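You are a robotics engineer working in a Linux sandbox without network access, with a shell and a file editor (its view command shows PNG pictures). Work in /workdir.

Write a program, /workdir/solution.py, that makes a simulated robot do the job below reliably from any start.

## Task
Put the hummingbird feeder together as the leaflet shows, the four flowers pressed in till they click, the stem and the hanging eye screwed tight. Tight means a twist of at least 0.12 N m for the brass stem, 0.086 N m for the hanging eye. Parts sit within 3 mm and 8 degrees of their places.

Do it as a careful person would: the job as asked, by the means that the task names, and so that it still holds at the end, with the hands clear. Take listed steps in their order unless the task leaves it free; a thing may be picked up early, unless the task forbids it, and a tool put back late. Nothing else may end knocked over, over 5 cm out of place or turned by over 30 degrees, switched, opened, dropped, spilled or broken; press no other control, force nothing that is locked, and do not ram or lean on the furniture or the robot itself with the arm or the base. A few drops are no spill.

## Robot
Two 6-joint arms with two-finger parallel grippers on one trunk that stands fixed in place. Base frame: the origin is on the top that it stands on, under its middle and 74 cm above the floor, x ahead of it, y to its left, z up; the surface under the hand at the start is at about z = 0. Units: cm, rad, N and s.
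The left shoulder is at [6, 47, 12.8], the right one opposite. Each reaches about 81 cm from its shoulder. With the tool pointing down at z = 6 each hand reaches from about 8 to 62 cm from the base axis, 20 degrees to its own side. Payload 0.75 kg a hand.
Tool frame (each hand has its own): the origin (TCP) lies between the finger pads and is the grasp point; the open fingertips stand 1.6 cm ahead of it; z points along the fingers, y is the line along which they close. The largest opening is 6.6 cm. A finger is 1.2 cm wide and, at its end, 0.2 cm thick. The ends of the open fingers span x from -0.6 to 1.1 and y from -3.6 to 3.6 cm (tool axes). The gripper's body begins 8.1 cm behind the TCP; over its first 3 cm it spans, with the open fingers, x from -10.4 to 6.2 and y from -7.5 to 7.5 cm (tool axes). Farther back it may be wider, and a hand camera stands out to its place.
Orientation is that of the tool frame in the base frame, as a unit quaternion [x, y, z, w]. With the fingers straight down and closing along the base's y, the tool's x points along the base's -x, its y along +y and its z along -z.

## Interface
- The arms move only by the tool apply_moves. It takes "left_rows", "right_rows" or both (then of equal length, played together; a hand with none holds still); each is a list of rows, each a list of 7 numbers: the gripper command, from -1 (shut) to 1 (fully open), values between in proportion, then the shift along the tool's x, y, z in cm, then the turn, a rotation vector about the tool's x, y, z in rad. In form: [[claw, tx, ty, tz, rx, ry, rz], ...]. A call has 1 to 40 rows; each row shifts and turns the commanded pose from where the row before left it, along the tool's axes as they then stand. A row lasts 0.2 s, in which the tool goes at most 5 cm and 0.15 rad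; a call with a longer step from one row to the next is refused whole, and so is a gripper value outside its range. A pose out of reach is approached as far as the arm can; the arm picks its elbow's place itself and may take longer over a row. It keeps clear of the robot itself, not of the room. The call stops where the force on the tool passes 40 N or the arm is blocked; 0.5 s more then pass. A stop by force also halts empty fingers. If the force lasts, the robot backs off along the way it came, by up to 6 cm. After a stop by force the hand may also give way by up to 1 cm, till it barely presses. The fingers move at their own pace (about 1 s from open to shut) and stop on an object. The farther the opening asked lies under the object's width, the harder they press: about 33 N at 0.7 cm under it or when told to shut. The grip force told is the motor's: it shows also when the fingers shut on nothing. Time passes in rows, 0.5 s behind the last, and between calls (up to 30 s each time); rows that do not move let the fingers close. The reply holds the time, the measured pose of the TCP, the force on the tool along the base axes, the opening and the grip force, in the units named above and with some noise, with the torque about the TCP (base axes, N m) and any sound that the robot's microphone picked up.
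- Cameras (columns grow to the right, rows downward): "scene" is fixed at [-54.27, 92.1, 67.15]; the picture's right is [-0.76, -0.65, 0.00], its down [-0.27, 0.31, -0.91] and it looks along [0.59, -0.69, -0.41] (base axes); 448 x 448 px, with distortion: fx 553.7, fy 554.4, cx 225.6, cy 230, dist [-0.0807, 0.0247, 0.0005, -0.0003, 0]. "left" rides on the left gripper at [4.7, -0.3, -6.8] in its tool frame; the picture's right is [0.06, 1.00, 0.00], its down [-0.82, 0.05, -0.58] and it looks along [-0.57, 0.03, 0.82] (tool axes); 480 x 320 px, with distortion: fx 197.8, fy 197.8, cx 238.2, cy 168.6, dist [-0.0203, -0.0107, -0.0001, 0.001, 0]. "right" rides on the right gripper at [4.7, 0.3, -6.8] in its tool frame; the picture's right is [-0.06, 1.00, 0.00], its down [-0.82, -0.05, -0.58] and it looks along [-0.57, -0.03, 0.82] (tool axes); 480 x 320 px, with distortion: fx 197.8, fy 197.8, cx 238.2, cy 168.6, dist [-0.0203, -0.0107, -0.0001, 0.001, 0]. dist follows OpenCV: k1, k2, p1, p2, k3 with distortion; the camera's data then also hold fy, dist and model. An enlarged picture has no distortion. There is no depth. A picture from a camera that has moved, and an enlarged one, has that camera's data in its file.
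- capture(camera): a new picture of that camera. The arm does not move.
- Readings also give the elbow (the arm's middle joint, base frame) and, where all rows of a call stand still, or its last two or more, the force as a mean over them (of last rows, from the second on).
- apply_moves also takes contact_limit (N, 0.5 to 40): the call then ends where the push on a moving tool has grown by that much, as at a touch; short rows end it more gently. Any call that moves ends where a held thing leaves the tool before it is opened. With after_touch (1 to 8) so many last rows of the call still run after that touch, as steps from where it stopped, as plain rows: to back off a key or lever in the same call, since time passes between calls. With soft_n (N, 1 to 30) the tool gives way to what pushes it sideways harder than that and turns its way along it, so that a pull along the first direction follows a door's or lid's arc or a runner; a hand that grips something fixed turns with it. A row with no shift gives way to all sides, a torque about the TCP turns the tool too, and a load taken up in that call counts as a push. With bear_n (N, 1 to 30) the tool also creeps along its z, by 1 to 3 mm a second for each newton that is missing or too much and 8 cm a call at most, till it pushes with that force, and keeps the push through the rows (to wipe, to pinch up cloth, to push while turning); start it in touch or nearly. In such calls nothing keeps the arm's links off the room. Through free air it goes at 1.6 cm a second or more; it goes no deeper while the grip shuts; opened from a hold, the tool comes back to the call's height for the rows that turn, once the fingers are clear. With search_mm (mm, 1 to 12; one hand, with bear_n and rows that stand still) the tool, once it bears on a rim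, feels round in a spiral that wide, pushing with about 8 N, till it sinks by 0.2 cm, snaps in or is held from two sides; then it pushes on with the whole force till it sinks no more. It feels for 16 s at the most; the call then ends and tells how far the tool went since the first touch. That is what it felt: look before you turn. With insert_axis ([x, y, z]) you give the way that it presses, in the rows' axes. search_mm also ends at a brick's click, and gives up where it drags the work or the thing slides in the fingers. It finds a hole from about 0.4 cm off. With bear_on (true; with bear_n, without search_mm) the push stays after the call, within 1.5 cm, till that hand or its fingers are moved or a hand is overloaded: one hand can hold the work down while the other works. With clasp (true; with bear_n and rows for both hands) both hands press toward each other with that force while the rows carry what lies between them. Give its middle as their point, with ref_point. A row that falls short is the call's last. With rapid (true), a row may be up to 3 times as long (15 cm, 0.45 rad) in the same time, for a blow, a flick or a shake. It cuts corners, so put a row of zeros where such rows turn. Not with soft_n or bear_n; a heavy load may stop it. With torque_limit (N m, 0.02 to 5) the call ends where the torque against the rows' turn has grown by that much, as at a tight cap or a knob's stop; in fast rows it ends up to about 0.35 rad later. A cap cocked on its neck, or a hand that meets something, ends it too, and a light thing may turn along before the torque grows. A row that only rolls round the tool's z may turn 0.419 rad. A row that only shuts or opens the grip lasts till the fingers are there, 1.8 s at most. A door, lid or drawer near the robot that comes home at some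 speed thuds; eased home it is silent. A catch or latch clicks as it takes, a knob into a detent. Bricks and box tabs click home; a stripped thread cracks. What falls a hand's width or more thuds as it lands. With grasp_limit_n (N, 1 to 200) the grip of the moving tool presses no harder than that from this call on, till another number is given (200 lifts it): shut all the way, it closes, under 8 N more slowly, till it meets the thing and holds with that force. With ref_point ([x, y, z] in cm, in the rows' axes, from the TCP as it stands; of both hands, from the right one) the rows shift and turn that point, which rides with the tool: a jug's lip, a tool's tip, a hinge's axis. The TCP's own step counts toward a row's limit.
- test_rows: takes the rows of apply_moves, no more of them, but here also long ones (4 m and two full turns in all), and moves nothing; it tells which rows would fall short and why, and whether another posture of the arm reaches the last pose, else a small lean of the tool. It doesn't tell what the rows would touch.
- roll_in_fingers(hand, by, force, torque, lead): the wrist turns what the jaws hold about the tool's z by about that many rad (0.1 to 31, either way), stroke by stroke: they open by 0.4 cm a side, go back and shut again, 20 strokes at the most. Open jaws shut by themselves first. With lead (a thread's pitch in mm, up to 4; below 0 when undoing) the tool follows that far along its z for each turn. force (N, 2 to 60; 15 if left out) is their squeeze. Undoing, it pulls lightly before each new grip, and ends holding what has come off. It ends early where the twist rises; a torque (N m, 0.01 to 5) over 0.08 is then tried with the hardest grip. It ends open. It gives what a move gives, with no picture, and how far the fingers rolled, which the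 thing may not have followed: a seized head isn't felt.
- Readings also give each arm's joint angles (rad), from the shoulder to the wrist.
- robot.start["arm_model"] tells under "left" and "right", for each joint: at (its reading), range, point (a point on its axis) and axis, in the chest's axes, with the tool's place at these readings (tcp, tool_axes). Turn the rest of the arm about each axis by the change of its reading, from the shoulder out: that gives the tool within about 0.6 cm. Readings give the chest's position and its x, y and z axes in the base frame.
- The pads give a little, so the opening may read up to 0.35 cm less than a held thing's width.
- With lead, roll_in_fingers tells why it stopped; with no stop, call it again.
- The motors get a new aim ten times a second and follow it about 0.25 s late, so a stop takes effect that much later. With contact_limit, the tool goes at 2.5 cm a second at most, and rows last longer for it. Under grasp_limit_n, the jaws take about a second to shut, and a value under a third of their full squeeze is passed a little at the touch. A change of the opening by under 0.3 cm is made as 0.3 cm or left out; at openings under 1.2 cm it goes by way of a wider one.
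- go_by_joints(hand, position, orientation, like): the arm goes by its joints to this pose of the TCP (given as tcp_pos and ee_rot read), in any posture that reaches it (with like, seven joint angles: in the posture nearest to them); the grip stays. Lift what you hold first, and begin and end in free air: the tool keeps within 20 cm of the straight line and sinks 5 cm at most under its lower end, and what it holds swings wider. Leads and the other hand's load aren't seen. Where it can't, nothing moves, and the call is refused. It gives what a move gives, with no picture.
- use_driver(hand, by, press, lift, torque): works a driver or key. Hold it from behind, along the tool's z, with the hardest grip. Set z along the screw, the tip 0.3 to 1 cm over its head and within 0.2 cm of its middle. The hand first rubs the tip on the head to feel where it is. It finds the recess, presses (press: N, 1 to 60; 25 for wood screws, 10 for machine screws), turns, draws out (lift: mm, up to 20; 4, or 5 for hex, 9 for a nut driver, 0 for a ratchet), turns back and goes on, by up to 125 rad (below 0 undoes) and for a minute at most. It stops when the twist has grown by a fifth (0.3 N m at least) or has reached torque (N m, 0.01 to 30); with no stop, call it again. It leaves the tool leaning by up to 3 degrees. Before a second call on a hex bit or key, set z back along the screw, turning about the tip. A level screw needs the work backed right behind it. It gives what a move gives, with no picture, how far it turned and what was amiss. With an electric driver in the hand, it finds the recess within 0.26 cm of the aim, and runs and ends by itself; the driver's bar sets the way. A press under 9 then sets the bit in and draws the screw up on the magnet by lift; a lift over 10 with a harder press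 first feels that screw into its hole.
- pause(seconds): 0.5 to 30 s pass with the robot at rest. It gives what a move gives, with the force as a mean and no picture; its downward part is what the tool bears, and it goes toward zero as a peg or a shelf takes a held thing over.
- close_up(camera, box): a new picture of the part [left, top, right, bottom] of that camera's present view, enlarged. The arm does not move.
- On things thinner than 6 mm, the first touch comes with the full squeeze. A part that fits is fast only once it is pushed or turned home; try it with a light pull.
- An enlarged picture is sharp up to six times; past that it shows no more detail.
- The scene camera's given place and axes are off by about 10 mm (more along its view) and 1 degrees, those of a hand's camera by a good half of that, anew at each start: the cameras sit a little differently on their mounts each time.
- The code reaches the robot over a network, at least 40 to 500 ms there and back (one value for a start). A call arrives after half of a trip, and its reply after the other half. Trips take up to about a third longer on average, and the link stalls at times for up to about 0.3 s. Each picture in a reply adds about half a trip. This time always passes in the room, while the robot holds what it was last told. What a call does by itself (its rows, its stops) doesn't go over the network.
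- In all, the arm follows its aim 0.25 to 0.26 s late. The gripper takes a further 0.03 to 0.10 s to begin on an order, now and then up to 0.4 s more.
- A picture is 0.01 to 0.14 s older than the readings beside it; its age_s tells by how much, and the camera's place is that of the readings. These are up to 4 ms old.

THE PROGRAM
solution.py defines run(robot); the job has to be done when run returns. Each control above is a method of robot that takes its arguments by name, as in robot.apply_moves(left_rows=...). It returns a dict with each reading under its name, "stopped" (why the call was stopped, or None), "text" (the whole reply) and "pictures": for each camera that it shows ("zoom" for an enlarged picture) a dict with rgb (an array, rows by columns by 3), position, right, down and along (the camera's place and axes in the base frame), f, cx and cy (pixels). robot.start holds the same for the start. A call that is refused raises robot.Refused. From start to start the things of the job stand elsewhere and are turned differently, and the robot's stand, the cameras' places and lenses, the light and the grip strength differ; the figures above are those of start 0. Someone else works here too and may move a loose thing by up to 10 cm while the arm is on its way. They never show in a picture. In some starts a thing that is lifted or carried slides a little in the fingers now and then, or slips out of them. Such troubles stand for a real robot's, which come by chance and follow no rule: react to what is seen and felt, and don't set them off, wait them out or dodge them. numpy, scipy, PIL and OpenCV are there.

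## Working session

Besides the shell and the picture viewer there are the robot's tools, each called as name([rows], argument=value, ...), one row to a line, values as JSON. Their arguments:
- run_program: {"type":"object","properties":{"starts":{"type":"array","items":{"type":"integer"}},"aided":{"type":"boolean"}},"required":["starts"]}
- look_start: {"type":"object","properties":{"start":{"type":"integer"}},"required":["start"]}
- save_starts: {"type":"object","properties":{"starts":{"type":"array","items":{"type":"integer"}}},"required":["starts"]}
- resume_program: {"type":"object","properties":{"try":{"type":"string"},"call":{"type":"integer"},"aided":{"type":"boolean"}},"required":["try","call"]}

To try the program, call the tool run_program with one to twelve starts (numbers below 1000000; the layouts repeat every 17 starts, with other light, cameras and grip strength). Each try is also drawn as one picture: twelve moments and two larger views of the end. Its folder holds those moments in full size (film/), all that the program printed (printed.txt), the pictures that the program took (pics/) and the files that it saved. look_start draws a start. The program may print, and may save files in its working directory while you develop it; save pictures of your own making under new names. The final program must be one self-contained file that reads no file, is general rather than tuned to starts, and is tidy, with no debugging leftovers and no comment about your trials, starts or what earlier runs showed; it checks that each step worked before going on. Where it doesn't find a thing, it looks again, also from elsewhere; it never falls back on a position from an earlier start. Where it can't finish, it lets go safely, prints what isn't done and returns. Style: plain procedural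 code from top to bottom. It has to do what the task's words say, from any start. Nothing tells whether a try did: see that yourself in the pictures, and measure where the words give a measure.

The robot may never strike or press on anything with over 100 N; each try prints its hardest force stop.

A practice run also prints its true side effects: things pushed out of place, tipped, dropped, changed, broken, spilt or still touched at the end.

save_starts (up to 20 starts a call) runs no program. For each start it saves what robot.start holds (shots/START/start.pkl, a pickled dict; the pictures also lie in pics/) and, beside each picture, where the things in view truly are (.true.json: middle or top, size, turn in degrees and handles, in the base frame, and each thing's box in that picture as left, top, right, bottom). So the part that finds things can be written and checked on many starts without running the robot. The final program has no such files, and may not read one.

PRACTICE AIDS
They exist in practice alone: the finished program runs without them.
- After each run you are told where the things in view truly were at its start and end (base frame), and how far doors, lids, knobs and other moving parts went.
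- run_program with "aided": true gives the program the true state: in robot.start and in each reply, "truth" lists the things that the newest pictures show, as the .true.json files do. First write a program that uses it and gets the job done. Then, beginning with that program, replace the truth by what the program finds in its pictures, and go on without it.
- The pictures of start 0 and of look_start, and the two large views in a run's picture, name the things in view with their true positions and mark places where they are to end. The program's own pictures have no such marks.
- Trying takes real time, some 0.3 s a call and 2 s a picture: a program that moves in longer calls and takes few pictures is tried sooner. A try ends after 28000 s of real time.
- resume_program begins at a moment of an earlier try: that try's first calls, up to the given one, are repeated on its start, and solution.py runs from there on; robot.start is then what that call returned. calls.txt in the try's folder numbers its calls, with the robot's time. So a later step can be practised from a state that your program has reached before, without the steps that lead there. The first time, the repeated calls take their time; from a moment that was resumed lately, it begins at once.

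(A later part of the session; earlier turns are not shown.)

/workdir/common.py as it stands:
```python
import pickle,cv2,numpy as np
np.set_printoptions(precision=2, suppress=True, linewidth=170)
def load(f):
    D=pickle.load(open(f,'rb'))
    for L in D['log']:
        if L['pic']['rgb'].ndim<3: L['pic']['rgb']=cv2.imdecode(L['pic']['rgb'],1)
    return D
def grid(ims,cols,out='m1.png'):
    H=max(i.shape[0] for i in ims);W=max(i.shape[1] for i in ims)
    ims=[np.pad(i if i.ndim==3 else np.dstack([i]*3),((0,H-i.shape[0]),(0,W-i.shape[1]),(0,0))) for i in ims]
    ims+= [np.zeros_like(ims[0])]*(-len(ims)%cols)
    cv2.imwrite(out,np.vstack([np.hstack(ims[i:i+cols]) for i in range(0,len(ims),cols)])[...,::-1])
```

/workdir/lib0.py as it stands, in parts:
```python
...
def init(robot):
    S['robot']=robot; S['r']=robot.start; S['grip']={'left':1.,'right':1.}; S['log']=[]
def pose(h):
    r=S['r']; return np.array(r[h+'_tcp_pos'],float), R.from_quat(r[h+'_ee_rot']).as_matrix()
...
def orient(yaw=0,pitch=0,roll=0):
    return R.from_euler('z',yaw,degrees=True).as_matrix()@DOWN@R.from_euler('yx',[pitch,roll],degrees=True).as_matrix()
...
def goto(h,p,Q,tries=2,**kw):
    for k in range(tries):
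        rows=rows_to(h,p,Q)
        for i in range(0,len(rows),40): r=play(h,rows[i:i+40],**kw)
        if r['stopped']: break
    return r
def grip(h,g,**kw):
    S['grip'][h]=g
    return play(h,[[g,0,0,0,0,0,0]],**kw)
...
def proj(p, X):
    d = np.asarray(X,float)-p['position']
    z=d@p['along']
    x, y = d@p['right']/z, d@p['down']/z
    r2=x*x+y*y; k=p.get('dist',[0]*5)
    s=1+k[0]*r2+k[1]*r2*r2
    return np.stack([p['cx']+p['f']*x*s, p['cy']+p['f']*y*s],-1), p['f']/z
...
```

```bash
cd /workdir; cat lib0.py > solution.py; cat >> solution.py <<'E'
def run(robot):
    init(robot)
    sc=robot.start['pictures']['scene']
    p=np.array([36,36,22.])
    d=p-sc['position']; az=np.degrees(np.arctan2(d[1],d[0]))
    out=[]
    for yaw,g in ((az+90,1),(az+180,1),(az+180,-0.4)):
        grip('left',g)
        goto('left',p,orient(yaw),tries=3)
        c,s=proj(sc,p+[0,0,10])
        z=robot.close_up(camera='scene',box=[int(max(0,c[0]-15*s)),int(max(0,c[1]-15*s)),int(min(447,c[0]+15*s)),int(c[1]+15*s)])['pictures']['zoom']
        out.append((z,pose('left')))
    pickle.dump(out,open('hand.pkl','wb'))
E
cat > m2.py <<'E'
from common import *
import glob
out=pickle.load(open(sorted(glob.glob('runs/*/hand.pkl'))[-1],'rb'));ims=[]
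for k,(p,(t,Q)) in enumerate(out):
    s=25;a,b=np.meshgrid(np.arange(-13,12,1/s),np.arange(-25,4,1/s))
    X=t+a[...,None]*Q[:,0 if k==0 else 1]+b[...,None]*Q[:,2]-p['position'];z=X@p['along']
    o=cv2.remap((255*(p['rgb']/255)**.55).astype('u1'),(p['cx']+p['f']*(X@p['right'])/z).astype('f4'),(p['cy']+p['f']*(X@p['down'])/z).astype('f4'),cv2.INTER_CUBIC)
    for v in range(-12,12,2): cv2.line(o,((v+13)*s,0),((v+13)*s,999),(0,120,255),1);cv2.putText(o,str(v),((v+13)*s,12),0,.4,(255,0,255))
    for v in range(-24,4,2): cv2.line(o,(0,(v+25)*s),(999,(v+25)*s),(0,120,255),1);cv2.putText(o,str(v),(0,(v+25)*s),0,.4,(255,0,255))
    ims.append(o)
grid(ims,3)
E
```

```text
(no output)
```

run_program(starts=[8], aided=true)

```text
start 8: the program ran to its end; ended at 15 s after 15 calls; force stops 0; side effects: none; picture: runs/008_start8/film.png
truly, at the start (base frame, cm): nectar dish middle [22.5, 2.6, 3.0], turned 28.0 degrees; feeder cover middle [26.5, 31.3, 1.4], turned 6.0 degrees; ant moat middle [42.6, 10.6, 1.0], turned -81.0 degrees; feeder flower middle [37.7, -15.6, 1.1], turned -121.0 degrees; feeder flower middle [39.1, -9.7, 1.1], turned 122.0 degrees; feeder flower middle [36.9, 4.2, 1.1], turned -101.0 degrees; feeder flower middle [17.1, -33.9, 1.1], turned 50.0 degrees; brass stem middle [29.3, -16.5, 7.3], turned 90.0 degrees; hanging eye middle [16.4, -23.4, 0.7], turned 126.0 degrees; feeder leaflet middle [61.5, 12.7, 13.3], turned -90.0 degrees; small drying block middle [26.5, -20.5, 1.3], turned -90.0 degrees
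truly, at the end (base frame, cm): nectar dish middle [22.5, 2.6, 3.0], turned 28.0 degrees; feeder cover middle [26.5, 31.3, 1.4], turned 6.0 degrees; ant moat middle [42.6, 10.6, 1.0], turned -81.0 degrees; feeder flower middle [37.7, -15.6, 1.1], turned -121.0 degrees; feeder flower middle [39.1, -9.7, 1.1], turned 122.0 degrees; feeder flower middle [36.9, 4.2, 1.1], turned -101.0 degrees; feeder flower middle [17.1, -33.9, 1.1], turned 50.0 degrees; brass stem middle [29.3, -16.5, 7.3], turned 90.0 degrees; hanging eye middle [16.4, -23.4, 0.7], turned 126.0 degrees; small drying block middle [26.5, -20.5, 1.3], turned -90.0 degrees; feeder leaflet middle [61.5, 12.7, 13.3], turned -90.0 degrees
```

```bash
cd /workdir; python3 m2.py
```

```text
(no output)
```

View /workdir/m1.png

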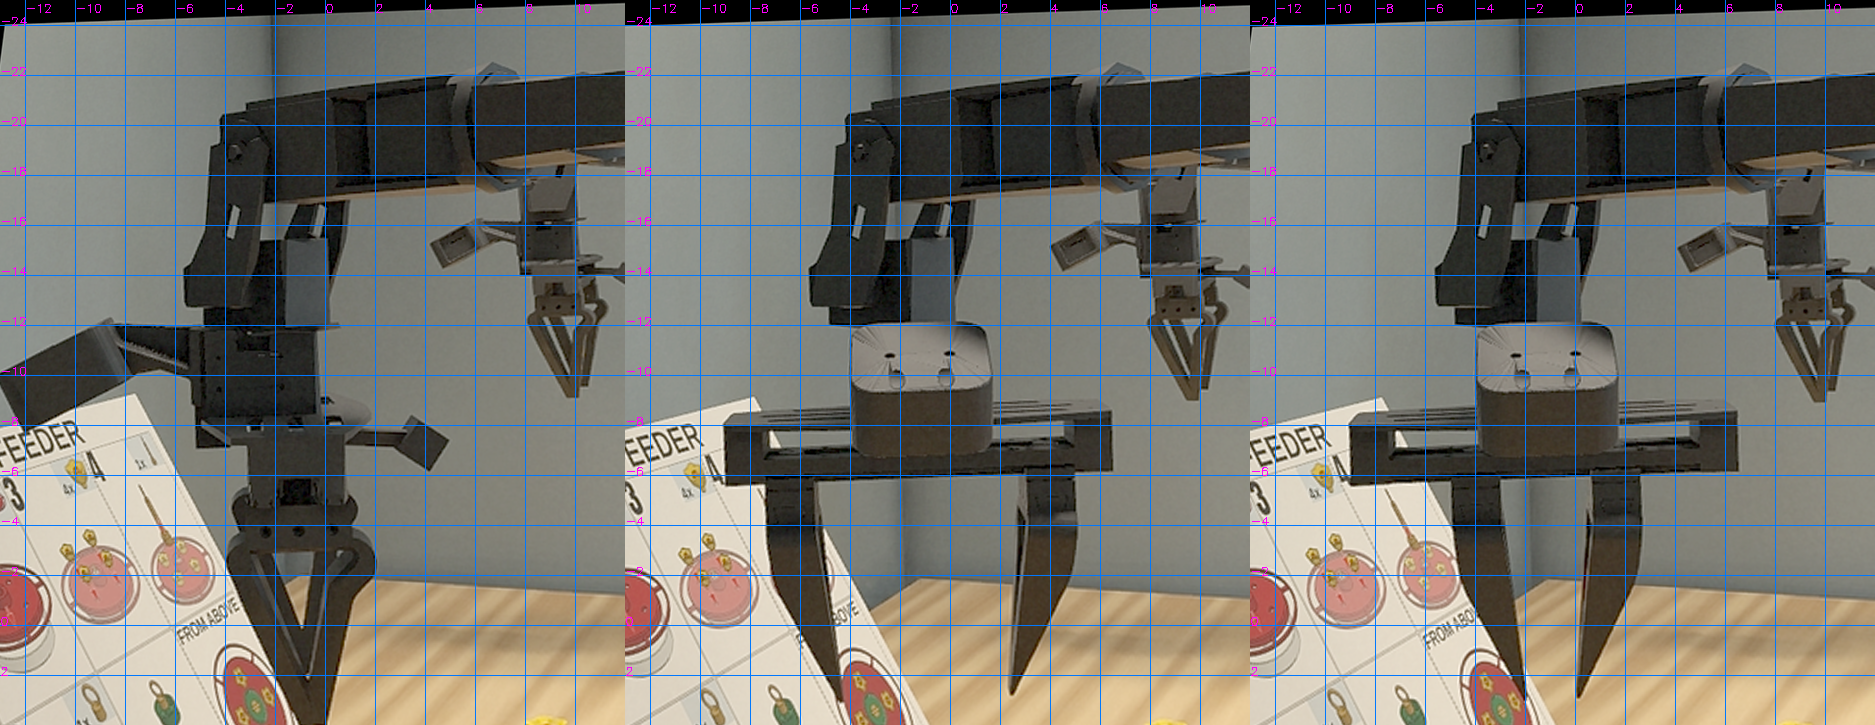

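```bash
mkdir -p /workdir/src; cd /workdir; cat > src/a_head.py <<'E'
"""Put the hummingbird feeder together: dish, cover, four flowers, stem, moat, eye.

Lengths are in cm. A pose is a pair (position, rotation matrix) in the base frame; a part's
frame has its origin in the middle of its foot and z along its axis.
"""
import cv2
import numpy as np
from scipy.ndimage import map_coordinates
from scipy.optimize import least_squares
from scipy.spatial.transform import Rotation

HANDS = ("left", "right")
SIDE = {"left": 1.0, "right": -1.0}
UP = np.array([0.0, 0.0, 1.0])
state = {}


class Trouble(Exception):
    """A step did not work."""


def unit(v):
    return v / np.linalg.norm(v, axis=-1, keepdims=True)


def turn(vector):
    """Rotation matrix (or matrices) of a rotation vector."""
    return Rotation.from_rotvec(vector).as_matrix()


def about(axis, angle):
    return turn(np.multiply.outer(angle, np.eye(3)[axis]))


def turn_between(rot_a, rot_b):
    """Rotation vector, in the base frame, that takes rot_a to rot_b."""
    return Rotation.from_matrix(rot_b @ rot_a.T).as_rotvec()


def compose(a, b):
    return a[0] + a[1] @ b[0], a[1] @ b[1]


def inverse(a):
    return -a[1].T @ a[0], a[1].T


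def shifted(pose, by):
    return pose[0] + by, pose[1]


def pointing_down(yaw, lean=(0.0, 0.0)):
    """Tool rotation with the camera facing `yaw` and the fingers leaning toward `lean` (rad)."""
    return turn([lean[1], -lean[0], 0.0]) @ about(2, yaw) @ np.diag([-1.0, 1.0, -1.0])
E
cat > src/b_arm.py <<'E'


# ---------------------------------------------------------------- arms

UPPER_ARM, UPPER_ARM_BEND, FOREARM, WRIST_TO_TCP = 30.594, 0.1974, 30.0, 20.47
JOINT_LOW = np.array([-3.0, -1.75, 0.15, -2.0, 0.3, -2.95])
JOINT_HIGH = np.array([3.0, 1.18, 3.0, 2.0, 2.16, 2.95])
FULL_OPENING = 6.6


def forward(hand, q):
    """TCP position, tool rotation and elbow position at joint angles q (one set or many)."""
    waist = about(2, q[..., 0])
    elbow = state["shoulder"][hand] + UPPER_ARM * (waist @ about(1, q[..., 1] + UPPER_ARM_BEND))[..., 2]
    forearm = waist @ about(1, q[..., 1] + q[..., 2])
    rot = forearm @ about(2, q[..., 3]) @ about(1, q[..., 4]) @ about(2, q[..., 5])
    return elbow + FOREARM * forearm[..., 2] + WRIST_TO_TCP * rot[..., 2], rot, elbow


def joints_for(hand, pos, rot):
    """Joint readings that truly put the tool at this pose (or these poses); nan if out of reach."""
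    wrist = pos - WRIST_TO_TCP * rot[..., 2] - state["shoulder"][hand]
    span = np.linalg.norm(wrist, axis=-1)
    waist = np.arctan2(wrist[..., 1], wrist[..., 0])
    slope = np.arccos(wrist[..., 2] / span)
    reach = np.clip(span, 1.0, UPPER_ARM + FOREARM - 1e-6)
    upper = slope - np.arccos((reach ** 2 + UPPER_ARM ** 2 - FOREARM ** 2) / (2 * reach * UPPER_ARM))
    lower = slope + np.arccos((reach ** 2 + FOREARM ** 2 - UPPER_ARM ** 2) / (2 * reach * FOREARM))
    m = np.swapaxes(about(2, waist) @ about(1, lower), -1, -2) @ rot
    q = np.stack([waist, upper - UPPER_ARM_BEND, lower - upper + UPPER_ARM_BEND,
                  np.arctan2(m[..., 1, 2], m[..., 0, 2]), np.arccos(np.clip(m[..., 2, 2], -1, 1)),
                  np.arctan2(m[..., 2, 1], -m[..., 2, 0])], axis=-1)
    return np.where((span > reach)[..., None], np.nan, q - state["errors"][hand][:6])


def joints(hand):
    """Joint readings, signed so that both arms count alike."""
    flip = -SIDE[hand]
    return np.delete(state["reading"][hand + "_joint angles"], 2) * [flip, 1, 1, flip, 1, flip]


def read_pose(hand):
    return np.array(state["reading"][hand + "_tcp_pos"], float), forward(hand, joints(hand))[1]


def tool_pose(hand):
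    """Where the tool truly is: the reading, corrected by the calibrated joint offsets."""
    q = joints(hand)
    pos, rot, _ = forward(hand, q + state["errors"][hand][:6])
    return pos + read_pose(hand)[0] - forward(hand, q)[0], rot


def opening(hand):
    return state["reading"][hand + "_grip_width"]


def force(hand):
    return np.array(state["reading"][hand + "_wrist_force"], float)


def take_reading(reply):
    state["reading"] = reply
    return reply


def play(hand, aims, rest=1, **options):
    """Command the tool through a list of poses; returns the last reply."""
    rows, (pos, rot) = [], state["aim"][hand]
    claw = 2 * state["claw"][hand] / FULL_OPENING - 1
    for next_pos, next_rot in aims:
        rows.append([claw, *(rot.T @ (next_pos - pos)), *(rot.T @ turn_between(rot, next_rot))])
        pos, rot = next_pos, next_rot
    rows += [[claw, 0, 0, 0, 0, 0, 0]] * rest
    state["aim"][hand] = pos, rot
    for first in range(0, len(rows), 40):
        batch = np.array(rows[first:first + 40], float).tolist()
        reply = take_reading(state["robot"].apply_moves(**{hand + "_rows": batch}, **options))
        if reply["stopped"]:
            state["aim"][hand] = read_pose(hand)
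            break
    return reply


def between(start, end, step, swing=0.12):
    """Evenly spaced poses on the straight way from one pose to another."""
    shift, spin = end[0] - start[0], turn_between(start[1], end[1])
    count = int(np.ceil(max(np.linalg.norm(shift) / step, np.linalg.norm(spin) / swing, 1e-6)))
    return [(start[0] + shift * i / count, turn(spin * i / count) @ start[1]) for i in range(1, count + 1)]


def go(hand, goal, step=1.5, **options):
    """Go straight to a true pose by adding what is still missing to the present aim."""
    q = joints_for(hand, *goal)
    if np.isnan(q).any():
        raise Trouble("a pose is out of reach")
    wanted, (pos, rot), aim = forward(hand, q), read_pose(hand), state["aim"][hand]
    end = aim[0] + wanted[0] - pos, wanted[1] @ rot.T @ aim[1]
    return play(hand, between(aim, end, step), **options)


def settle(hand, goal, point=np.zeros(3), within=0.06, tries=8):
    """Creep up on a pose until a point of the tool is where it should be, against the joints' friction."""
    for _ in range(tries):
        pos, rot = tool_pose(hand)
        miss = goal[0] + goal[1] @ point - pos - rot @ point
        if np.linalg.norm(miss * [1, 1, 0.5]) < within and np.linalg.norm(turn_between(rot, goal[1])) < 0.015:
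            return
        if go(hand, goal)["stopped"]:
            raise Trouble("the hand was stopped")


def set_claw(hand, width, **options):
    state["claw"][hand] = float(np.clip(width, 0, FULL_OPENING))
    return play(hand, [], **options)


def sweep(hand, q_from, q_to):
    """Joint angles along an arc round the shoulder, with height and reach changing evenly."""
    ends = forward(hand, np.array([q_from, q_to]) + state["errors"][hand][:6])[0] - state["shoulder"][hand]
    angle, reach = np.arctan2(ends[:, 1], ends[:, 0]), np.hypot(ends[:, 0], ends[:, 1])
    length = np.linalg.norm([np.ptp(angle) * reach.max(), np.ptp(reach), np.ptp(ends[:, 2])])
    change = q_to - q_from
    swing = abs(change[[0, 3, 5]]).sum() + abs(change[[1, 2, 4]].sum())
    count = int(max(length / 2.0, swing / 0.09)) + 2
    share = (1 - np.cos(np.linspace(0, np.pi, count + 1))) / 2
    rot = forward(hand, q_from + np.outer(share, change) + state["errors"][hand][:6])[1]
    angle, reach, height = (np.interp(share, [0, 1], v) for v in (angle, reach, ends[:, 2]))
    pos = np.column_stack([reach * np.cos(angle), reach * np.sin(angle), height]) + state["shoulder"][hand]
    return joints_for(hand, pos, rot)


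def follow(hand, route):
    """Drive through a list of joint angles."""
    aims = [state["aim"][hand]]
    for pose in zip(*forward(hand, route[1:])[:2]):
        aims += between(aims[-1], pose, 4.0, 0.145)
    reply = play(hand, aims[1:], rest=2)
    if reply["stopped"]:
        raise Trouble("the %s arm was stopped on its way" % hand)
E
cat > src/c_pictures.py <<'E'


# ---------------------------------------------------------------- pictures

def make_view(hand, picture):
    """A picture without distortion, with its colour maps and the arm's posture."""
    rgb = picture["rgb"]
    lens = np.array([[picture["f"], 0, picture["cx"]], [0, picture.get("fy", picture["f"]), picture["cy"]], [0, 0, 1]])
    if "dist" in picture:
        maps = cv2.initUndistortRectifyMap(lens, np.array(picture["dist"], float), None, lens, rgb.shape[1::-1], cv2.CV_32F)
        rgb = cv2.remap(rgb, *maps, cv2.INTER_CUBIC, borderMode=cv2.BORDER_REPLICATE)
    axes = np.column_stack([picture["right"], picture["down"], picture["along"]])
    return {"hand": hand, "q": joints(hand), "lens": lens, "opening": opening(hand),
            "log": np.log(cv2.GaussianBlur(rgb.astype(np.float32), (0, 0), 0.6) + 8),
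            "read": (np.array(picture["position"], float), Rotation.from_matrix(axes).as_matrix())}


def capture(hand):
    return make_view(hand, state["robot"].capture(camera=hand)["pictures"][hand])


def true_cameras(hand, q, pos, rot, errors):
    """Camera poses as read (one or many), corrected by joint offsets and the mount's error."""
    read_pos, read_rot, _ = forward(hand, q)
    true_pos, true_rot, _ = forward(hand, q + errors[:6])
    back = np.swapaxes(read_rot, -1, -2)
    offset = back @ (pos - read_pos)[..., None] + errors[6:9, None]
    return true_pos + (true_rot @ offset)[..., 0], true_rot @ turn(errors[9:]) @ back @ rot


def camera(view):
    return true_cameras(view["hand"], view["q"], *view["read"], state["errors"][view["hand"]])


def project(view, points, pose=None):
    """Pixels of base-frame points; far outside the picture for points behind the camera."""
    pos, rot = pose or camera(view)
    image = (points - pos) @ rot @ view["lens"].T
    return np.where(image[..., 2:] > 1, image[..., :2] / np.maximum(image[..., 2:], 1), -9999.0)


def at_height(view, pixels, z):
    """Where the rays through these pixels meet a level plane."""
    pos, rot = camera(view)
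    rays = np.concatenate([pixels, np.ones_like(pixels[..., :1])], axis=-1) @ np.linalg.inv(view["lens"]).T @ rot.T
    return pos + rays * (z - pos[2]) / np.minimum(rays[..., 2:], -0.05)


def sample(image, pixels, outside=np.nan):
    return map_coordinates(image, np.moveaxis(pixels, -1, 0)[::-1], order=1, cval=outside, output=np.float32)


def tints(view):
    """Log ratios red/green and green/blue, and log brightness."""
    red, green, blue = np.moveaxis(view["log"], -1, 0)
    return red - green, green - blue, view["log"].max(axis=-1)


def learn_wood(hand, views):
    """Note how this camera renders the table top; all colours are judged against it."""
    warm, gold, light = np.concatenate([np.reshape(tints(v), (3, -1))[:, ::7] for v in views], axis=1)
    wood = (warm > 0.08) & (warm < 0.45) & (gold > 0.2) & (gold < 0.8) & (light > 4.4)
    state["wood"][hand] = np.median([warm[wood], gold[wood], light[wood]], axis=1)


def colours(view):
    """Maps that are above zero where the picture shows each kind of surface."""
    if "colours" not in view:
        warm, gold, light = (t - w for t, w in zip(tints(view), state["wood"][view["hand"]]))
        view["colours"] = {
            "yellow": np.minimum(gold - 0.3, warm + 0.4),
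            "green": np.minimum(-0.42 - warm, gold + 0.45),
            "red": np.minimum(warm - 0.7 * gold - 0.24, light + 1.5),
            "pale": np.minimum(-0.15 - gold, light + 0.9),
            "wood": np.min([0.25 - gold, gold + 0.15, 0.22 - warm, warm + 0.3, light + 1.0], axis=0)}
    return view["colours"]


def finger_mask(view):
    """True where the fingers, at their present opening, cover the picture."""
    if "fingers" not in view:
        pos, rot, _ = forward(view["hand"], view["q"] + state["errors"][view["hand"]][:6])
        mask = np.zeros(view["log"].shape[:2], np.uint8)
        for finger in finger_points(view["opening"]):
            points = pos + finger[finger[:, 2] > -6.5] @ rot.T
            cam_pos, cam_rot = camera(view)
            pixels = project(view, points[(points - cam_pos) @ cam_rot[:, 2] > 1.2])
            cv2.fillConvexPoly(mask, cv2.convexHull(pixels.round().astype(np.int32)), 1)
        grow = 2 * int(view["lens"][0, 0] / 100) + 1
        view["fingers"] = cv2.dilate(mask, np.ones((grow, grow))) > 0
    return view["fingers"]


def finger_points(width):
    """Points on the outline of each finger, in the tool frame."""
    points = []
    for z in (1.55, 0.6, -0.5, -1.7, -3.0, -4.2, -6.0, -7.5):
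        half, thick = min(0.5 + 0.42 * (1.55 - z), 2.85), min(0.22 + 0.38 * (1.55 - z), 2.3)
        points += [(0.3 + x, width / 2 + y, z) for x in (-half, 0, half) for y in (0, thick)]
    return np.array(points), np.array(points) * [1, -1, 1]


def blobs(view, score, z):
    """Whole patches where score is above zero: middle pixel, area at height z, fill, share of wood round them."""
    fine = cv2.resize(score, None, fx=3, fy=3, interpolation=cv2.INTER_LINEAR) > 0
    hidden, wood = finger_mask(view).astype(np.float32), colours(view)["wood"]
    pos, rot = camera(view)
    found = []
    for outline in cv2.findContours(fine.astype(np.uint8), cv2.RETR_EXTERNAL, cv2.CHAIN_APPROX_SIMPLE)[0]:
        hull = cv2.convexHull(outline)
        moments = cv2.moments(hull)
        if moments["m00"] < 90:
            continue
        middle = (np.array([moments["m10"], moments["m01"]]) / moments["m00"] + 0.5) / 3 - 0.5
        rim = (hull[:, 0] + 0.5) / 3 - 0.5
        ray = at_height(view, middle, z) - pos
        if sample(hidden, rim + 2 * unit(rim - middle), 1).max() > 0 or ray[2] > -0.45 * np.linalg.norm(ray):
            continue
        depth = ray @ rot[:, 2]
        found.append({"pixel": middle, "fill": cv2.contourArea(outline) / moments["m00"],
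                      "area": moments["m00"] / 9 * (depth / view["lens"][0, 0]) ** 2 * depth / np.linalg.norm(ray),
                      "on wood": np.mean(sample(wood, rim + 4 * unit(rim - middle), 0) > 0)})
    return found
E
cat > src/d_calibration.py <<'E'


# ---------------------------------------------------------------- calibration

# Spread of the six joint offsets, the camera's shift and the camera's turn on its mount.
ERROR_SPREAD = np.array([0.03, 0.012, 0.012, 0.06, 0.025, 0.06] + [0.7] * 3 + [0.011] * 3)
FINGERTIP = np.array([0.79, 3.3, 1.5])
# Landmark kinds: height, how well it is known, and the pixel noise of a sighting.
LANDMARKS = {"flower": (1.6, 0.7, 0.6), "moat": (1.1, 0.15, 0.5), "port": (1.1, 0.03, 0.4),
             "socket": (1.6, 0.03, 0.4)}
# Survey poses of the left hand: x, y, z, yaw, lean toward x, lean toward y; mirrored for the right.
SURVEY = [(33, 27, 25, 0.0, 0.2, 0.0), (32, 25, 22, 1.2, -0.1, 0.1), (22, 16, 22, 1.9, 0.1, -0.25),
          (20, 13, 22, 0.0, -0.25, 0.1), (33, 14, 22, -0.3, 0.15, -0.2), (26, 14, 22, -1.5, -0.15, -0.25),
          (20, 17, 22, -2.7, -0.2, -0.1), (34, 21, 22, -2.8, 0.1, -0.1), (33, 29, 22, -1.4, -0.1, 0.25)]


def find_fingertips(views):
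    """Pixels of the open fingers' outer corners: the fingers are what stays dark in every picture."""
    light = np.sort([np.exp(v["log"][..., 0]) for v in views], axis=0)[-2]
    finger, table = np.percentile(light[110:220], [10, 75])
    dark = cv2.resize(light, None, fx=4, fy=4, interpolation=cv2.INTER_LINEAR) < (finger + table) / 2
    pixels = (np.argwhere(dark)[:, ::-1] + 0.5) / 4 - 0.5
    pixels = pixels[(pixels[:, 1] > 90) & (pixels[:, 1] < 210)]
    tips = []
    for side in (-1, 1):
        own = pixels[side * (pixels[:, 0] - light.shape[1] / 2) > 0]
        ahead = own @ [-0.7 * side, -1]
        tips.append(own[ahead > ahead.max() - 0.3].mean(axis=0))
    return np.array(tips)


def find_landmarks(view):
    """(kind, pixel) of the small round things in a picture that mark fixed points."""
    maps, light = colours(view), view["log"][..., 0]
    shade = cv2.medianBlur((light * 40).astype(np.uint8), 21) / np.float32(40) - light
    plate = cv2.morphologyEx((maps["red"] > 0).astype(np.uint8), cv2.MORPH_OPEN, np.ones((3, 3)))
    for outline in cv2.findContours(plate, cv2.RETR_EXTERNAL, cv2.CHAIN_APPROX_SIMPLE)[0]:
        cv2.drawContours(plate, [outline], 0, 1, -1)
    found = [("flower", b) for b in blobs(view, maps["yellow"] - 0.08, 1.6)
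             if 4.0 < b["area"] < 9.0 and b["fill"] > 0.85 and b["on wood"] > 0.6]
    found += [("moat", b) for b in blobs(view, maps["green"], 1.1)
              if 18 < b["area"] < 29 and b["fill"] > 0.9 and b["on wood"] > 0.6]
    found += [("port", b) for b in blobs(view, np.where(plate, np.maximum(-maps["red"], shade - 0.35), -1), 1.1)
              if 0.35 < b["area"] < 1.1 and b["fill"] > 0.9 and b["on wood"] < 0.1]
    found += [("socket", b) for b in blobs(view, shade - 0.3, 1.6)
              if 0.4 < b["area"] < 1.6 and b["fill"] > 0.92 and b["on wood"] > 0.8]
    return [(kind, b["pixel"]) for kind, b in found]


def group_sightings(views, gate):
    """Group the landmarks of all pictures by where they fall on the table."""
    groups = []
    for kind, (z, _, _) in LANDMARKS.items():
        seen = [(i, pixel) for i, view in enumerate(views) for k, pixel in view["landmarks"] if k == kind]
        spots = np.reshape([at_height(views[i], pixel, z) for i, pixel in seen], (-1, 3))
        left = np.ones(len(seen), bool)
        while left.any():
            near = (np.linalg.norm(spots[:, None] - spots, axis=2) < gate) & left & left[:, None]
            members = np.flatnonzero(near[near.sum(axis=1).argmax()])
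            left[members] = False
            if len({seen[m][0] for m in members}) > 2:
                groups.append({"kind": kind, "point": np.median(spots[members], axis=0),
                               "seen": [seen[m] for m in members]})
    return groups


def adjust(views, groups):
    """Fit both arms' errors and the landmarks' places to the sightings and the fingertips."""
    q, lens = (np.array([v[key] for v in views]) for key in ("q", "lens"))
    pos, rot = (np.array([v["read"][k] for v in views]) for k in (0, 1))
    own = {hand: np.array([v["hand"] == hand for v in views]) for hand in HANDS}
    which = np.array([i for g in groups for i, _ in g["seen"]], int)
    what = np.array([n for n, g in enumerate(groups) for _ in g["seen"]], int)
    pixels = np.reshape([pixel for g in groups for _, pixel in g["seen"]], (-1, 2))
    height, slack, noise = np.reshape([LANDMARKS[g["kind"]] for g in groups], (-1, 3)).T

    def misfit(x):
        cam_pos, cam_rot, points, parts = pos.copy(), rot.copy(), x[24:].reshape(-1, 3), []
        for hand, errors in zip(HANDS, x[:24].reshape(2, 12) * ERROR_SPREAD):
            mine = own[hand]
            cam_pos[mine], cam_rot[mine] = true_cameras(hand, q[mine], pos[mine], rot[mine], errors)
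            tcp, tool, _ = forward(hand, q[mine] + errors[:6])
            tips = tcp[:, None] + FINGERTIP * [[1, -1, 1], [1, 1, 1]] @ np.swapaxes(tool, 1, 2)
            image = (tips - cam_pos[mine, None]) @ cam_rot[mine] @ np.swapaxes(lens[mine], 1, 2)
            parts.append((np.mean(image[..., :2] / image[..., 2:], axis=0) - state["tips"][hand]).ravel() / 0.4)
        image = ((points[what] - cam_pos[which])[:, None] @ cam_rot[which] @ np.swapaxes(lens[which], 1, 2))[:, 0]
        off = (image[:, :2] / image[:, 2:] - pixels) / noise[what, None]
        off /= (1 + (off ** 2).sum(axis=1, keepdims=True) / 4) ** 0.3
        return np.concatenate([off.ravel(), *parts, x[:24], (points[:, 2] - height) / slack])

    start = np.concatenate([state["errors"][hand] / ERROR_SPREAD for hand in HANDS] + [g["point"] for g in groups])
    x = least_squares(misfit, start, method="lm", max_nfev=40 * len(start)).x
    state["errors"] = dict(zip(HANDS, x[:24].reshape(2, 12) * ERROR_SPREAD))
    for group, point in zip(groups, x[24:].reshape(-1, 3)):
        group["point"] = point
    for view in views:
        view.pop("fingers", None)


def survey_pose(hand, x, y, z, yaw, lean_x, lean_y):
    side = SIDE[hand]
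    return np.array([x, side * y, z], float), pointing_down(side * yaw, (lean_x, side * lean_y))


def calibrate(views):
    """Find both arms' joint offsets and camera mounts from the survey's pictures."""
    for hand in HANDS:
        own = [v for v in views if v["hand"] == hand]
        learn_wood(hand, own)
        state["tips"][hand] = find_fingertips(own)
    adjust(views, [])
    for view in views:
        view["landmarks"] = find_landmarks(view)
    for gate in (2.6, 2.0, 1.5):
        groups = group_sightings(views, gate)
        adjust(views, groups)
    return groups
E
cat > src/z_run.py <<'E'


def begin(robot):
    start = robot.start
    state.clear()
    state.update(robot=robot, reading=start, wood={}, tips={}, errors={hand: np.zeros(12) for hand in HANDS},
                 claw=dict.fromkeys(HANDS, FULL_OPENING))
    state["shoulder"] = {hand: np.add(start["arm_model"][hand]["point"][1], start["chest position"]) for hand in HANDS}
    state["aim"] = {hand: read_pose(hand) for hand in HANDS}


def fly(hand, goal):
    follow(hand, sweep(hand, joints(hand), joints_for(hand, *goal)))


def park_pose(hand):
    return survey_pose(hand, 37, 36, 23, 0, 0, 0)


def survey():
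    views = []
    for hand in HANDS:
        fly(hand, park_pose(hand))
    for hand in HANDS:
        for pose in SURVEY:
            fly(hand, survey_pose(hand, *pose))
            views.append(capture(hand))
        fly(hand, park_pose(hand))
    return views


def run(robot):
    begin(robot)
    views = survey()
    groups = calibrate(views)
    for g in groups: print(g['kind'], g['point'].round(2), len(g['seen']))
E
cat > src/dev.py <<'E'


# ================================================================ DEV ONLY
import pickle, time, traceback
np.set_printoptions(precision=2, suppress=True, linewidth=170)
LOG = []
class Spy:
    def __init__(s, robot): s.r = robot; s.start = robot.start; s.Refused = robot.Refused; s.n = 0; s.truth = robot.start.get('truth')
    def __getattr__(s, name):
        def call(**kw):
            r = getattr(s.r, name)(**kw); s.n += 1
            if r.get('truth'): s.truth = r['truth']
            e = {k: v for k, v in r.items() if k != 'pictures'}
            e['pictures'] = {c: dict(p, rgb=cv2.imencode('.jpg', p['rgb'][..., ::-1], [1, 97, cv2.IMWRITE_JPEG_SAMPLING_FACTOR, cv2.IMWRITE_JPEG_SAMPLING_FACTOR_444])[1]) for c, p in r.get('pictures', {}).items()}
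            LOG.append((name, kw, e))
            if r.get('stopped'): print('   [%d] stopped:' % s.n, r['stopped'])
            return r
        return call
def dev_truth(name):
    return [t for t in (state['robot'].truth or []) if name in t['name']]
main_run = run
def run(robot):
    t0 = time.time()
    try:
        main_run(Spy(robot))
    except Exception:
        traceback.print_exc(file=__import__('sys').stdout)
    finally:
        st = {k: v for k, v in robot.start.items() if k != 'pictures'}
        pickle.dump(dict(start=st, log=LOG), open('log.pkl', 'wb'))
        print('real', round(time.time() - t0), 'cpu', round(time.process_time()))
E
cat > build.sh <<'E'
#!/bin/bash
# ./build.sh [extra.py]  -> dev build; ./build.sh final -> final build
cd /workdir
if [ "$1" = final ]; then cat src/[a-z]_*.py > solution.py; else cat src/[a-z]_*.py $1 src/dev.py > solution.py; fi
cat src/[a-z]_*.py > core.py
python3 -m py_compile solution.py
E
chmod +x build.sh; ./build.sh
python3 - <<'E'
import pickle,numpy as np,core as C
class Rb: start=pickle.load(open('/workdir/shots/0/start.pkl','rb'))
C.begin(Rb)
np.set_printoptions(precision=3, suppress=True, linewidth=170)
for h in C.HANDS:
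    q=C.joints(h);p,Q,e=C.forward(h,q);print(p,Rb.start[h+'_tcp_pos'],e,Rb.start[h+'_elbow'],C.Rotation.from_matrix(Q).as_quat(),C.joints_for(h,p,Q)-q)
    for s in C.SURVEY:
        q=C.joints_for(h,*C.survey_pose(h,*s));print(q,C.forward(h,q)[2],((q>C.JOINT_LOW)&(q<C.JOINT_HIGH)).all())
E
```

```text
[35.178  4.235 20.801] [35.2, 4.29, 21.32] [19.186 27.672 32.495] [19.21, 27.71, 32.51] [ 0.001  1.     0.006 -0.004] [ 0.  0.  0. -0. -0. -0.]
[-0.717 -0.181  1.696  0.132  1.476 -0.72 ] [ 6.359 46.688 43.39 ] True
[-0.709  0.032  1.55   0.011  1.701 -1.908] [11.267 42.486 42.594] True
[-1.076 -0.213  1.839 -0.032  1.248 -2.97 ] [ 5.767 47.424 43.39 ] False
[-1.084  0.162  1.399 -0.177  1.785 -1.104] [11.026 37.493 41.437] True
[-0.879  0.054  1.537 -0.012  1.301 -0.578] [10.835 41.156 42.435] True
[-0.882  0.008  1.6   -0.277  1.438  0.642] [ 9.966 42.183 42.748] True
[-0.997 -0.088  1.701 -0.222  1.554  1.709] [ 7.799 44.209 43.212] True
[-0.745 -0.022  1.614 -0.006  1.408  2.055] [ 9.92  43.383 42.923] True
[-0.671  0.037  1.562  0.135  1.777  0.741] [11.542 42.599 42.561] True
[ 35.476 -22.255  23.198] [35.44, -22.27, 23.76] [ 12.701 -41.36   42.113] [12.71, -41.42, 42.1] [-0.001  1.    -0.004 -0.004] [ 0. -0.  0. -0.  0.  0.]
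[ 0.717 -0.182  1.697 -0.131  1.476  0.719] [  6.349 -46.677  43.39 ] True
[ 0.708  0.031  1.55  -0.011  1.701  1.908] [ 11.259 -42.476  42.597] True
[ 1.076 -0.213  1.839  0.032  1.248  2.97 ] [  5.758 -47.42   43.39 ] False
[1.084 0.162 1.4   0.177 1.785 1.104] [ 11.02  -37.49   41.443] True
[0.879 0.053 1.538 0.012 1.301 0.577] [ 10.828 -41.15   42.439] True
[ 0.881  0.008  1.601  0.277  1.438 -0.642] [  9.958 -42.177  42.751] True
[ 0.997 -0.089  1.701  0.222  1.554 -1.709] [  7.79  -44.204  43.214] True
[ 0.745 -0.022  1.615  0.006  1.408 -2.056] [  9.912 -43.373  42.925] True
[ 0.671  0.036  1.562 -0.135  1.776 -0.741] [ 11.534 -42.589  42.564] True
```

```bash
cd /workdir; sed -i 's/30.0, 20.47/30.0, 19.97/' src/b_arm.py; sed -i 's/(22, 16, 22, 1.9,/(22, 16, 22, 1.7,/' src/d_calibration.py; ./build.sh
```

```text
(no output)
```

run_program(starts=[10,16,6])

```text
start 10: the program ran to its end; ended at 121 s after 40 calls; force stops 0; side effects: none; picture: runs/009_start10/film.png
truly, at the start (base frame, cm): nectar dish middle [28.5, 10.6, 3.0], turned 154.0 degrees; feeder cover middle [31.3, 41.4, 1.4], turned -100.0 degrees; ant moat middle [43.1, 6.4, 1.0], turned 172.0 degrees; feeder flower middle [26.2, -4.5, 1.1], turned -30.0 degrees; feeder flower middle [13.8, -19.8, 1.1], turned -19.0 degrees; feeder flower middle [44.3, -10.6, 1.1], turned -151.0 degrees; feeder flower middle [35.3, -3.6, 1.1], turned -101.0 degrees; brass stem middle [31.1, -15.7, 7.3], turned 95.0 degrees; hanging eye middle [15.2, -0.8, 0.7], turned 180.0 degrees; small drying block middle [28.7, -20.0, 1.3], turned -85.0 degrees; feeder leaflet middle [60.4, 3.8, 13.3], turned -96.0 degrees
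truly, at the end (base frame, cm): nectar dish middle [28.5, 10.6, 3.0], turned 154.0 degrees; feeder cover middle [31.3, 41.4, 1.4], turned -100.0 degrees; ant moat middle [43.1, 6.4, 1.0], turned 172.0 degrees; feeder flower middle [26.2, -4.5, 1.1], turned -30.0 degrees; feeder flower middle [13.8, -19.8, 1.1], turned -19.0 degrees; feeder flower middle [44.3, -10.6, 1.1], turned -151.0 degrees; feeder flower middle [35.3, -3.6, 1.1], turned -101.0 degrees; brass stem middle [31.1, -15.7, 7.3], turned 95.0 degrees; hanging eye middle [15.2, -0.8, 0.7], turned 180.0 degrees; small drying block middle [28.7, -20.0, 1.3], turned -85.0 degrees; feeder leaflet middle [60.4, 3.8, 13.3], turned -96.0 degrees
flower [35.48 -3.55  1.7 ] 8
flower [ 44.52 -10.58   1.7 ] 8
flower [26.42 -4.49  1.73] 6
flower [ 14.06 -19.83   1.66] 4
moat [43.54  6.19  1.15] 4
port [57.37 -0.68  1.1 ] 4
socket [ 25.66 -12.66   1.6 ] 7
socket [ 26.54 -22.64   1.6 ] 5
socket [ 26.1  -17.69   1.6 ] 5
socket [ 27.   -27.62   1.6 ] 4
real 95 cpu 8

start 16: the program ran to its end; ended at 112 s after 40 calls; force stops 0; side effects: none; picture: runs/009_start16/film.png
truly, at the start (base frame, cm): nectar dish middle [15.6, -2.3, 3.0], turned -94.0 degrees; feeder cover middle [4.1, 24.2, 1.4], turned -131.0 degrees; ant moat middle [22.2, -17.4, 1.0], turned 43.0 degrees; feeder flower middle [26.9, 7.9, 1.1], turned 102.0 degrees; feeder flower middle [25.0, -33.5, 1.1], turned 69.0 degrees; feeder flower middle [-6.7, -25.4, 1.1], turned -41.0 degrees; feeder flower middle [25.6, -38.9, 1.1], turned -37.0 degrees; brass stem middle [13.8, -19.4, 7.3], turned 92.0 degrees; hanging eye middle [-0.7, -22.5, 0.7], turned -25.0 degrees; feeder leaflet middle [44.2, -13.3, 13.3],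 turned -85.0 degrees; small drying block middle [11.1, -23.5, 1.3], turned -88.0 degrees
truly, at the end (base frame, cm): nectar dish middle [15.6, -2.3, 3.0], turned -94.0 degrees; feeder cover middle [4.1, 24.2, 1.4], turned -131.0 degrees; ant moat middle [22.2, -17.4, 1.0], turned 43.0 degrees; feeder flower middle [26.9, 7.9, 1.1], turned 102.0 degrees; feeder flower middle [25.0, -33.5, 1.1], turned 69.0 degrees; feeder flower middle [-6.7, -25.4, 1.1], turned -41.0 degrees; feeder flower middle [25.6, -38.9, 1.1], turned -37.0 degrees; brass stem middle [13.8, -19.4, 7.3], turned 92.0 degrees; hanging eye middle [-0.7, -22.5, 0.7], turned -25.0 degrees; feeder leaflet middle [44.2, -13.3, 13.3], turned -85.0 degrees; small drying block middle [11.1, -23.5, 1.3], turned -88.0 degrees
flower [26.11  6.23  1.35] 8
flower [ 24.98 -38.8    1.21] 3
flower [ 24.35 -33.33   1.24] 3
port [ 37.25 -20.41   1.11] 4
port [ 36.92 -17.     1.11] 3
socket [  8.32 -30.96   1.6 ] 5
socket [  8.23 -26.04   1.59] 4
real 85 cpu 6

start 6: the program ran to its end; ended at 104 s after 40 calls; force stops 0; side effects: none; picture: runs/009_start6/film.png
truly, at the start (base frame, cm): nectar dish middle [18.4, 4.9, 3.0], turned -67.0 degrees; feeder cover middle [31.2, 31.6, 1.4], turned 5.0 degrees; ant moat middle [36.9, -24.2, 1.0], turned 144.0 degrees; feeder flower middle [16.7, -11.2, 1.1], turned -28.0 degrees; feeder flower middle [40.0, -12.2, 1.1], turned 125.0 degrees; feeder flower middle [39.3, 2.9, 1.1], turned -11.0 degrees; feeder flower middle [10.5, -15.4, 1.1], turned 0.0 degrees; brass stem middle [29.3, -16.5, 7.3], turned 90.0 degrees; hanging eye middle [25.1, -19.7, 2.3], turned 88.0 degrees; feeder leaflet middle [60.4, -0.5, 13.3], turned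 -95.0 degrees; small drying block middle [26.5, -20.5, 1.3], turned -90.0 degrees
truly, at the end (base frame, cm): nectar dish middle [18.4, 4.9, 3.0], turned -67.0 degrees; feeder cover middle [31.2, 31.6, 1.4], turned 5.0 degrees; ant moat middle [36.9, -24.2, 1.0], turned 144.0 degrees; feeder flower middle [16.7, -11.2, 1.1], turned -28.0 degrees; feeder flower middle [40.0, -12.2, 1.1], turned 125.0 degrees; feeder flower middle [39.3, 2.9, 1.1], turned -11.0 degrees; feeder flower middle [10.5, -15.4, 1.1], turned 0.0 degrees; brass stem middle [29.3, -16.5, 7.3], turned 90.0 degrees; hanging eye middle [25.1, -19.7, 2.3], turned 88.0 degrees; small drying block middle [26.5, -20.5, 1.3], turned -90.0 degrees; feeder leaflet middle [60.4, -0.5, 13.3], turned -95.0 degrees
flower [39.41  2.46  1.51] 9
flower [ 40.11 -12.54   1.51] 8
flower [ 10.47 -15.64   1.67] 3
port [30.82 35.98  1.1 ] 3
socket [ 23.94 -13.18   1.6 ] 5
socket [ 23.91 -28.2    1.6 ] 4
socket [ 23.95 -23.27   1.6 ] 3
real 79 cpu 5
```

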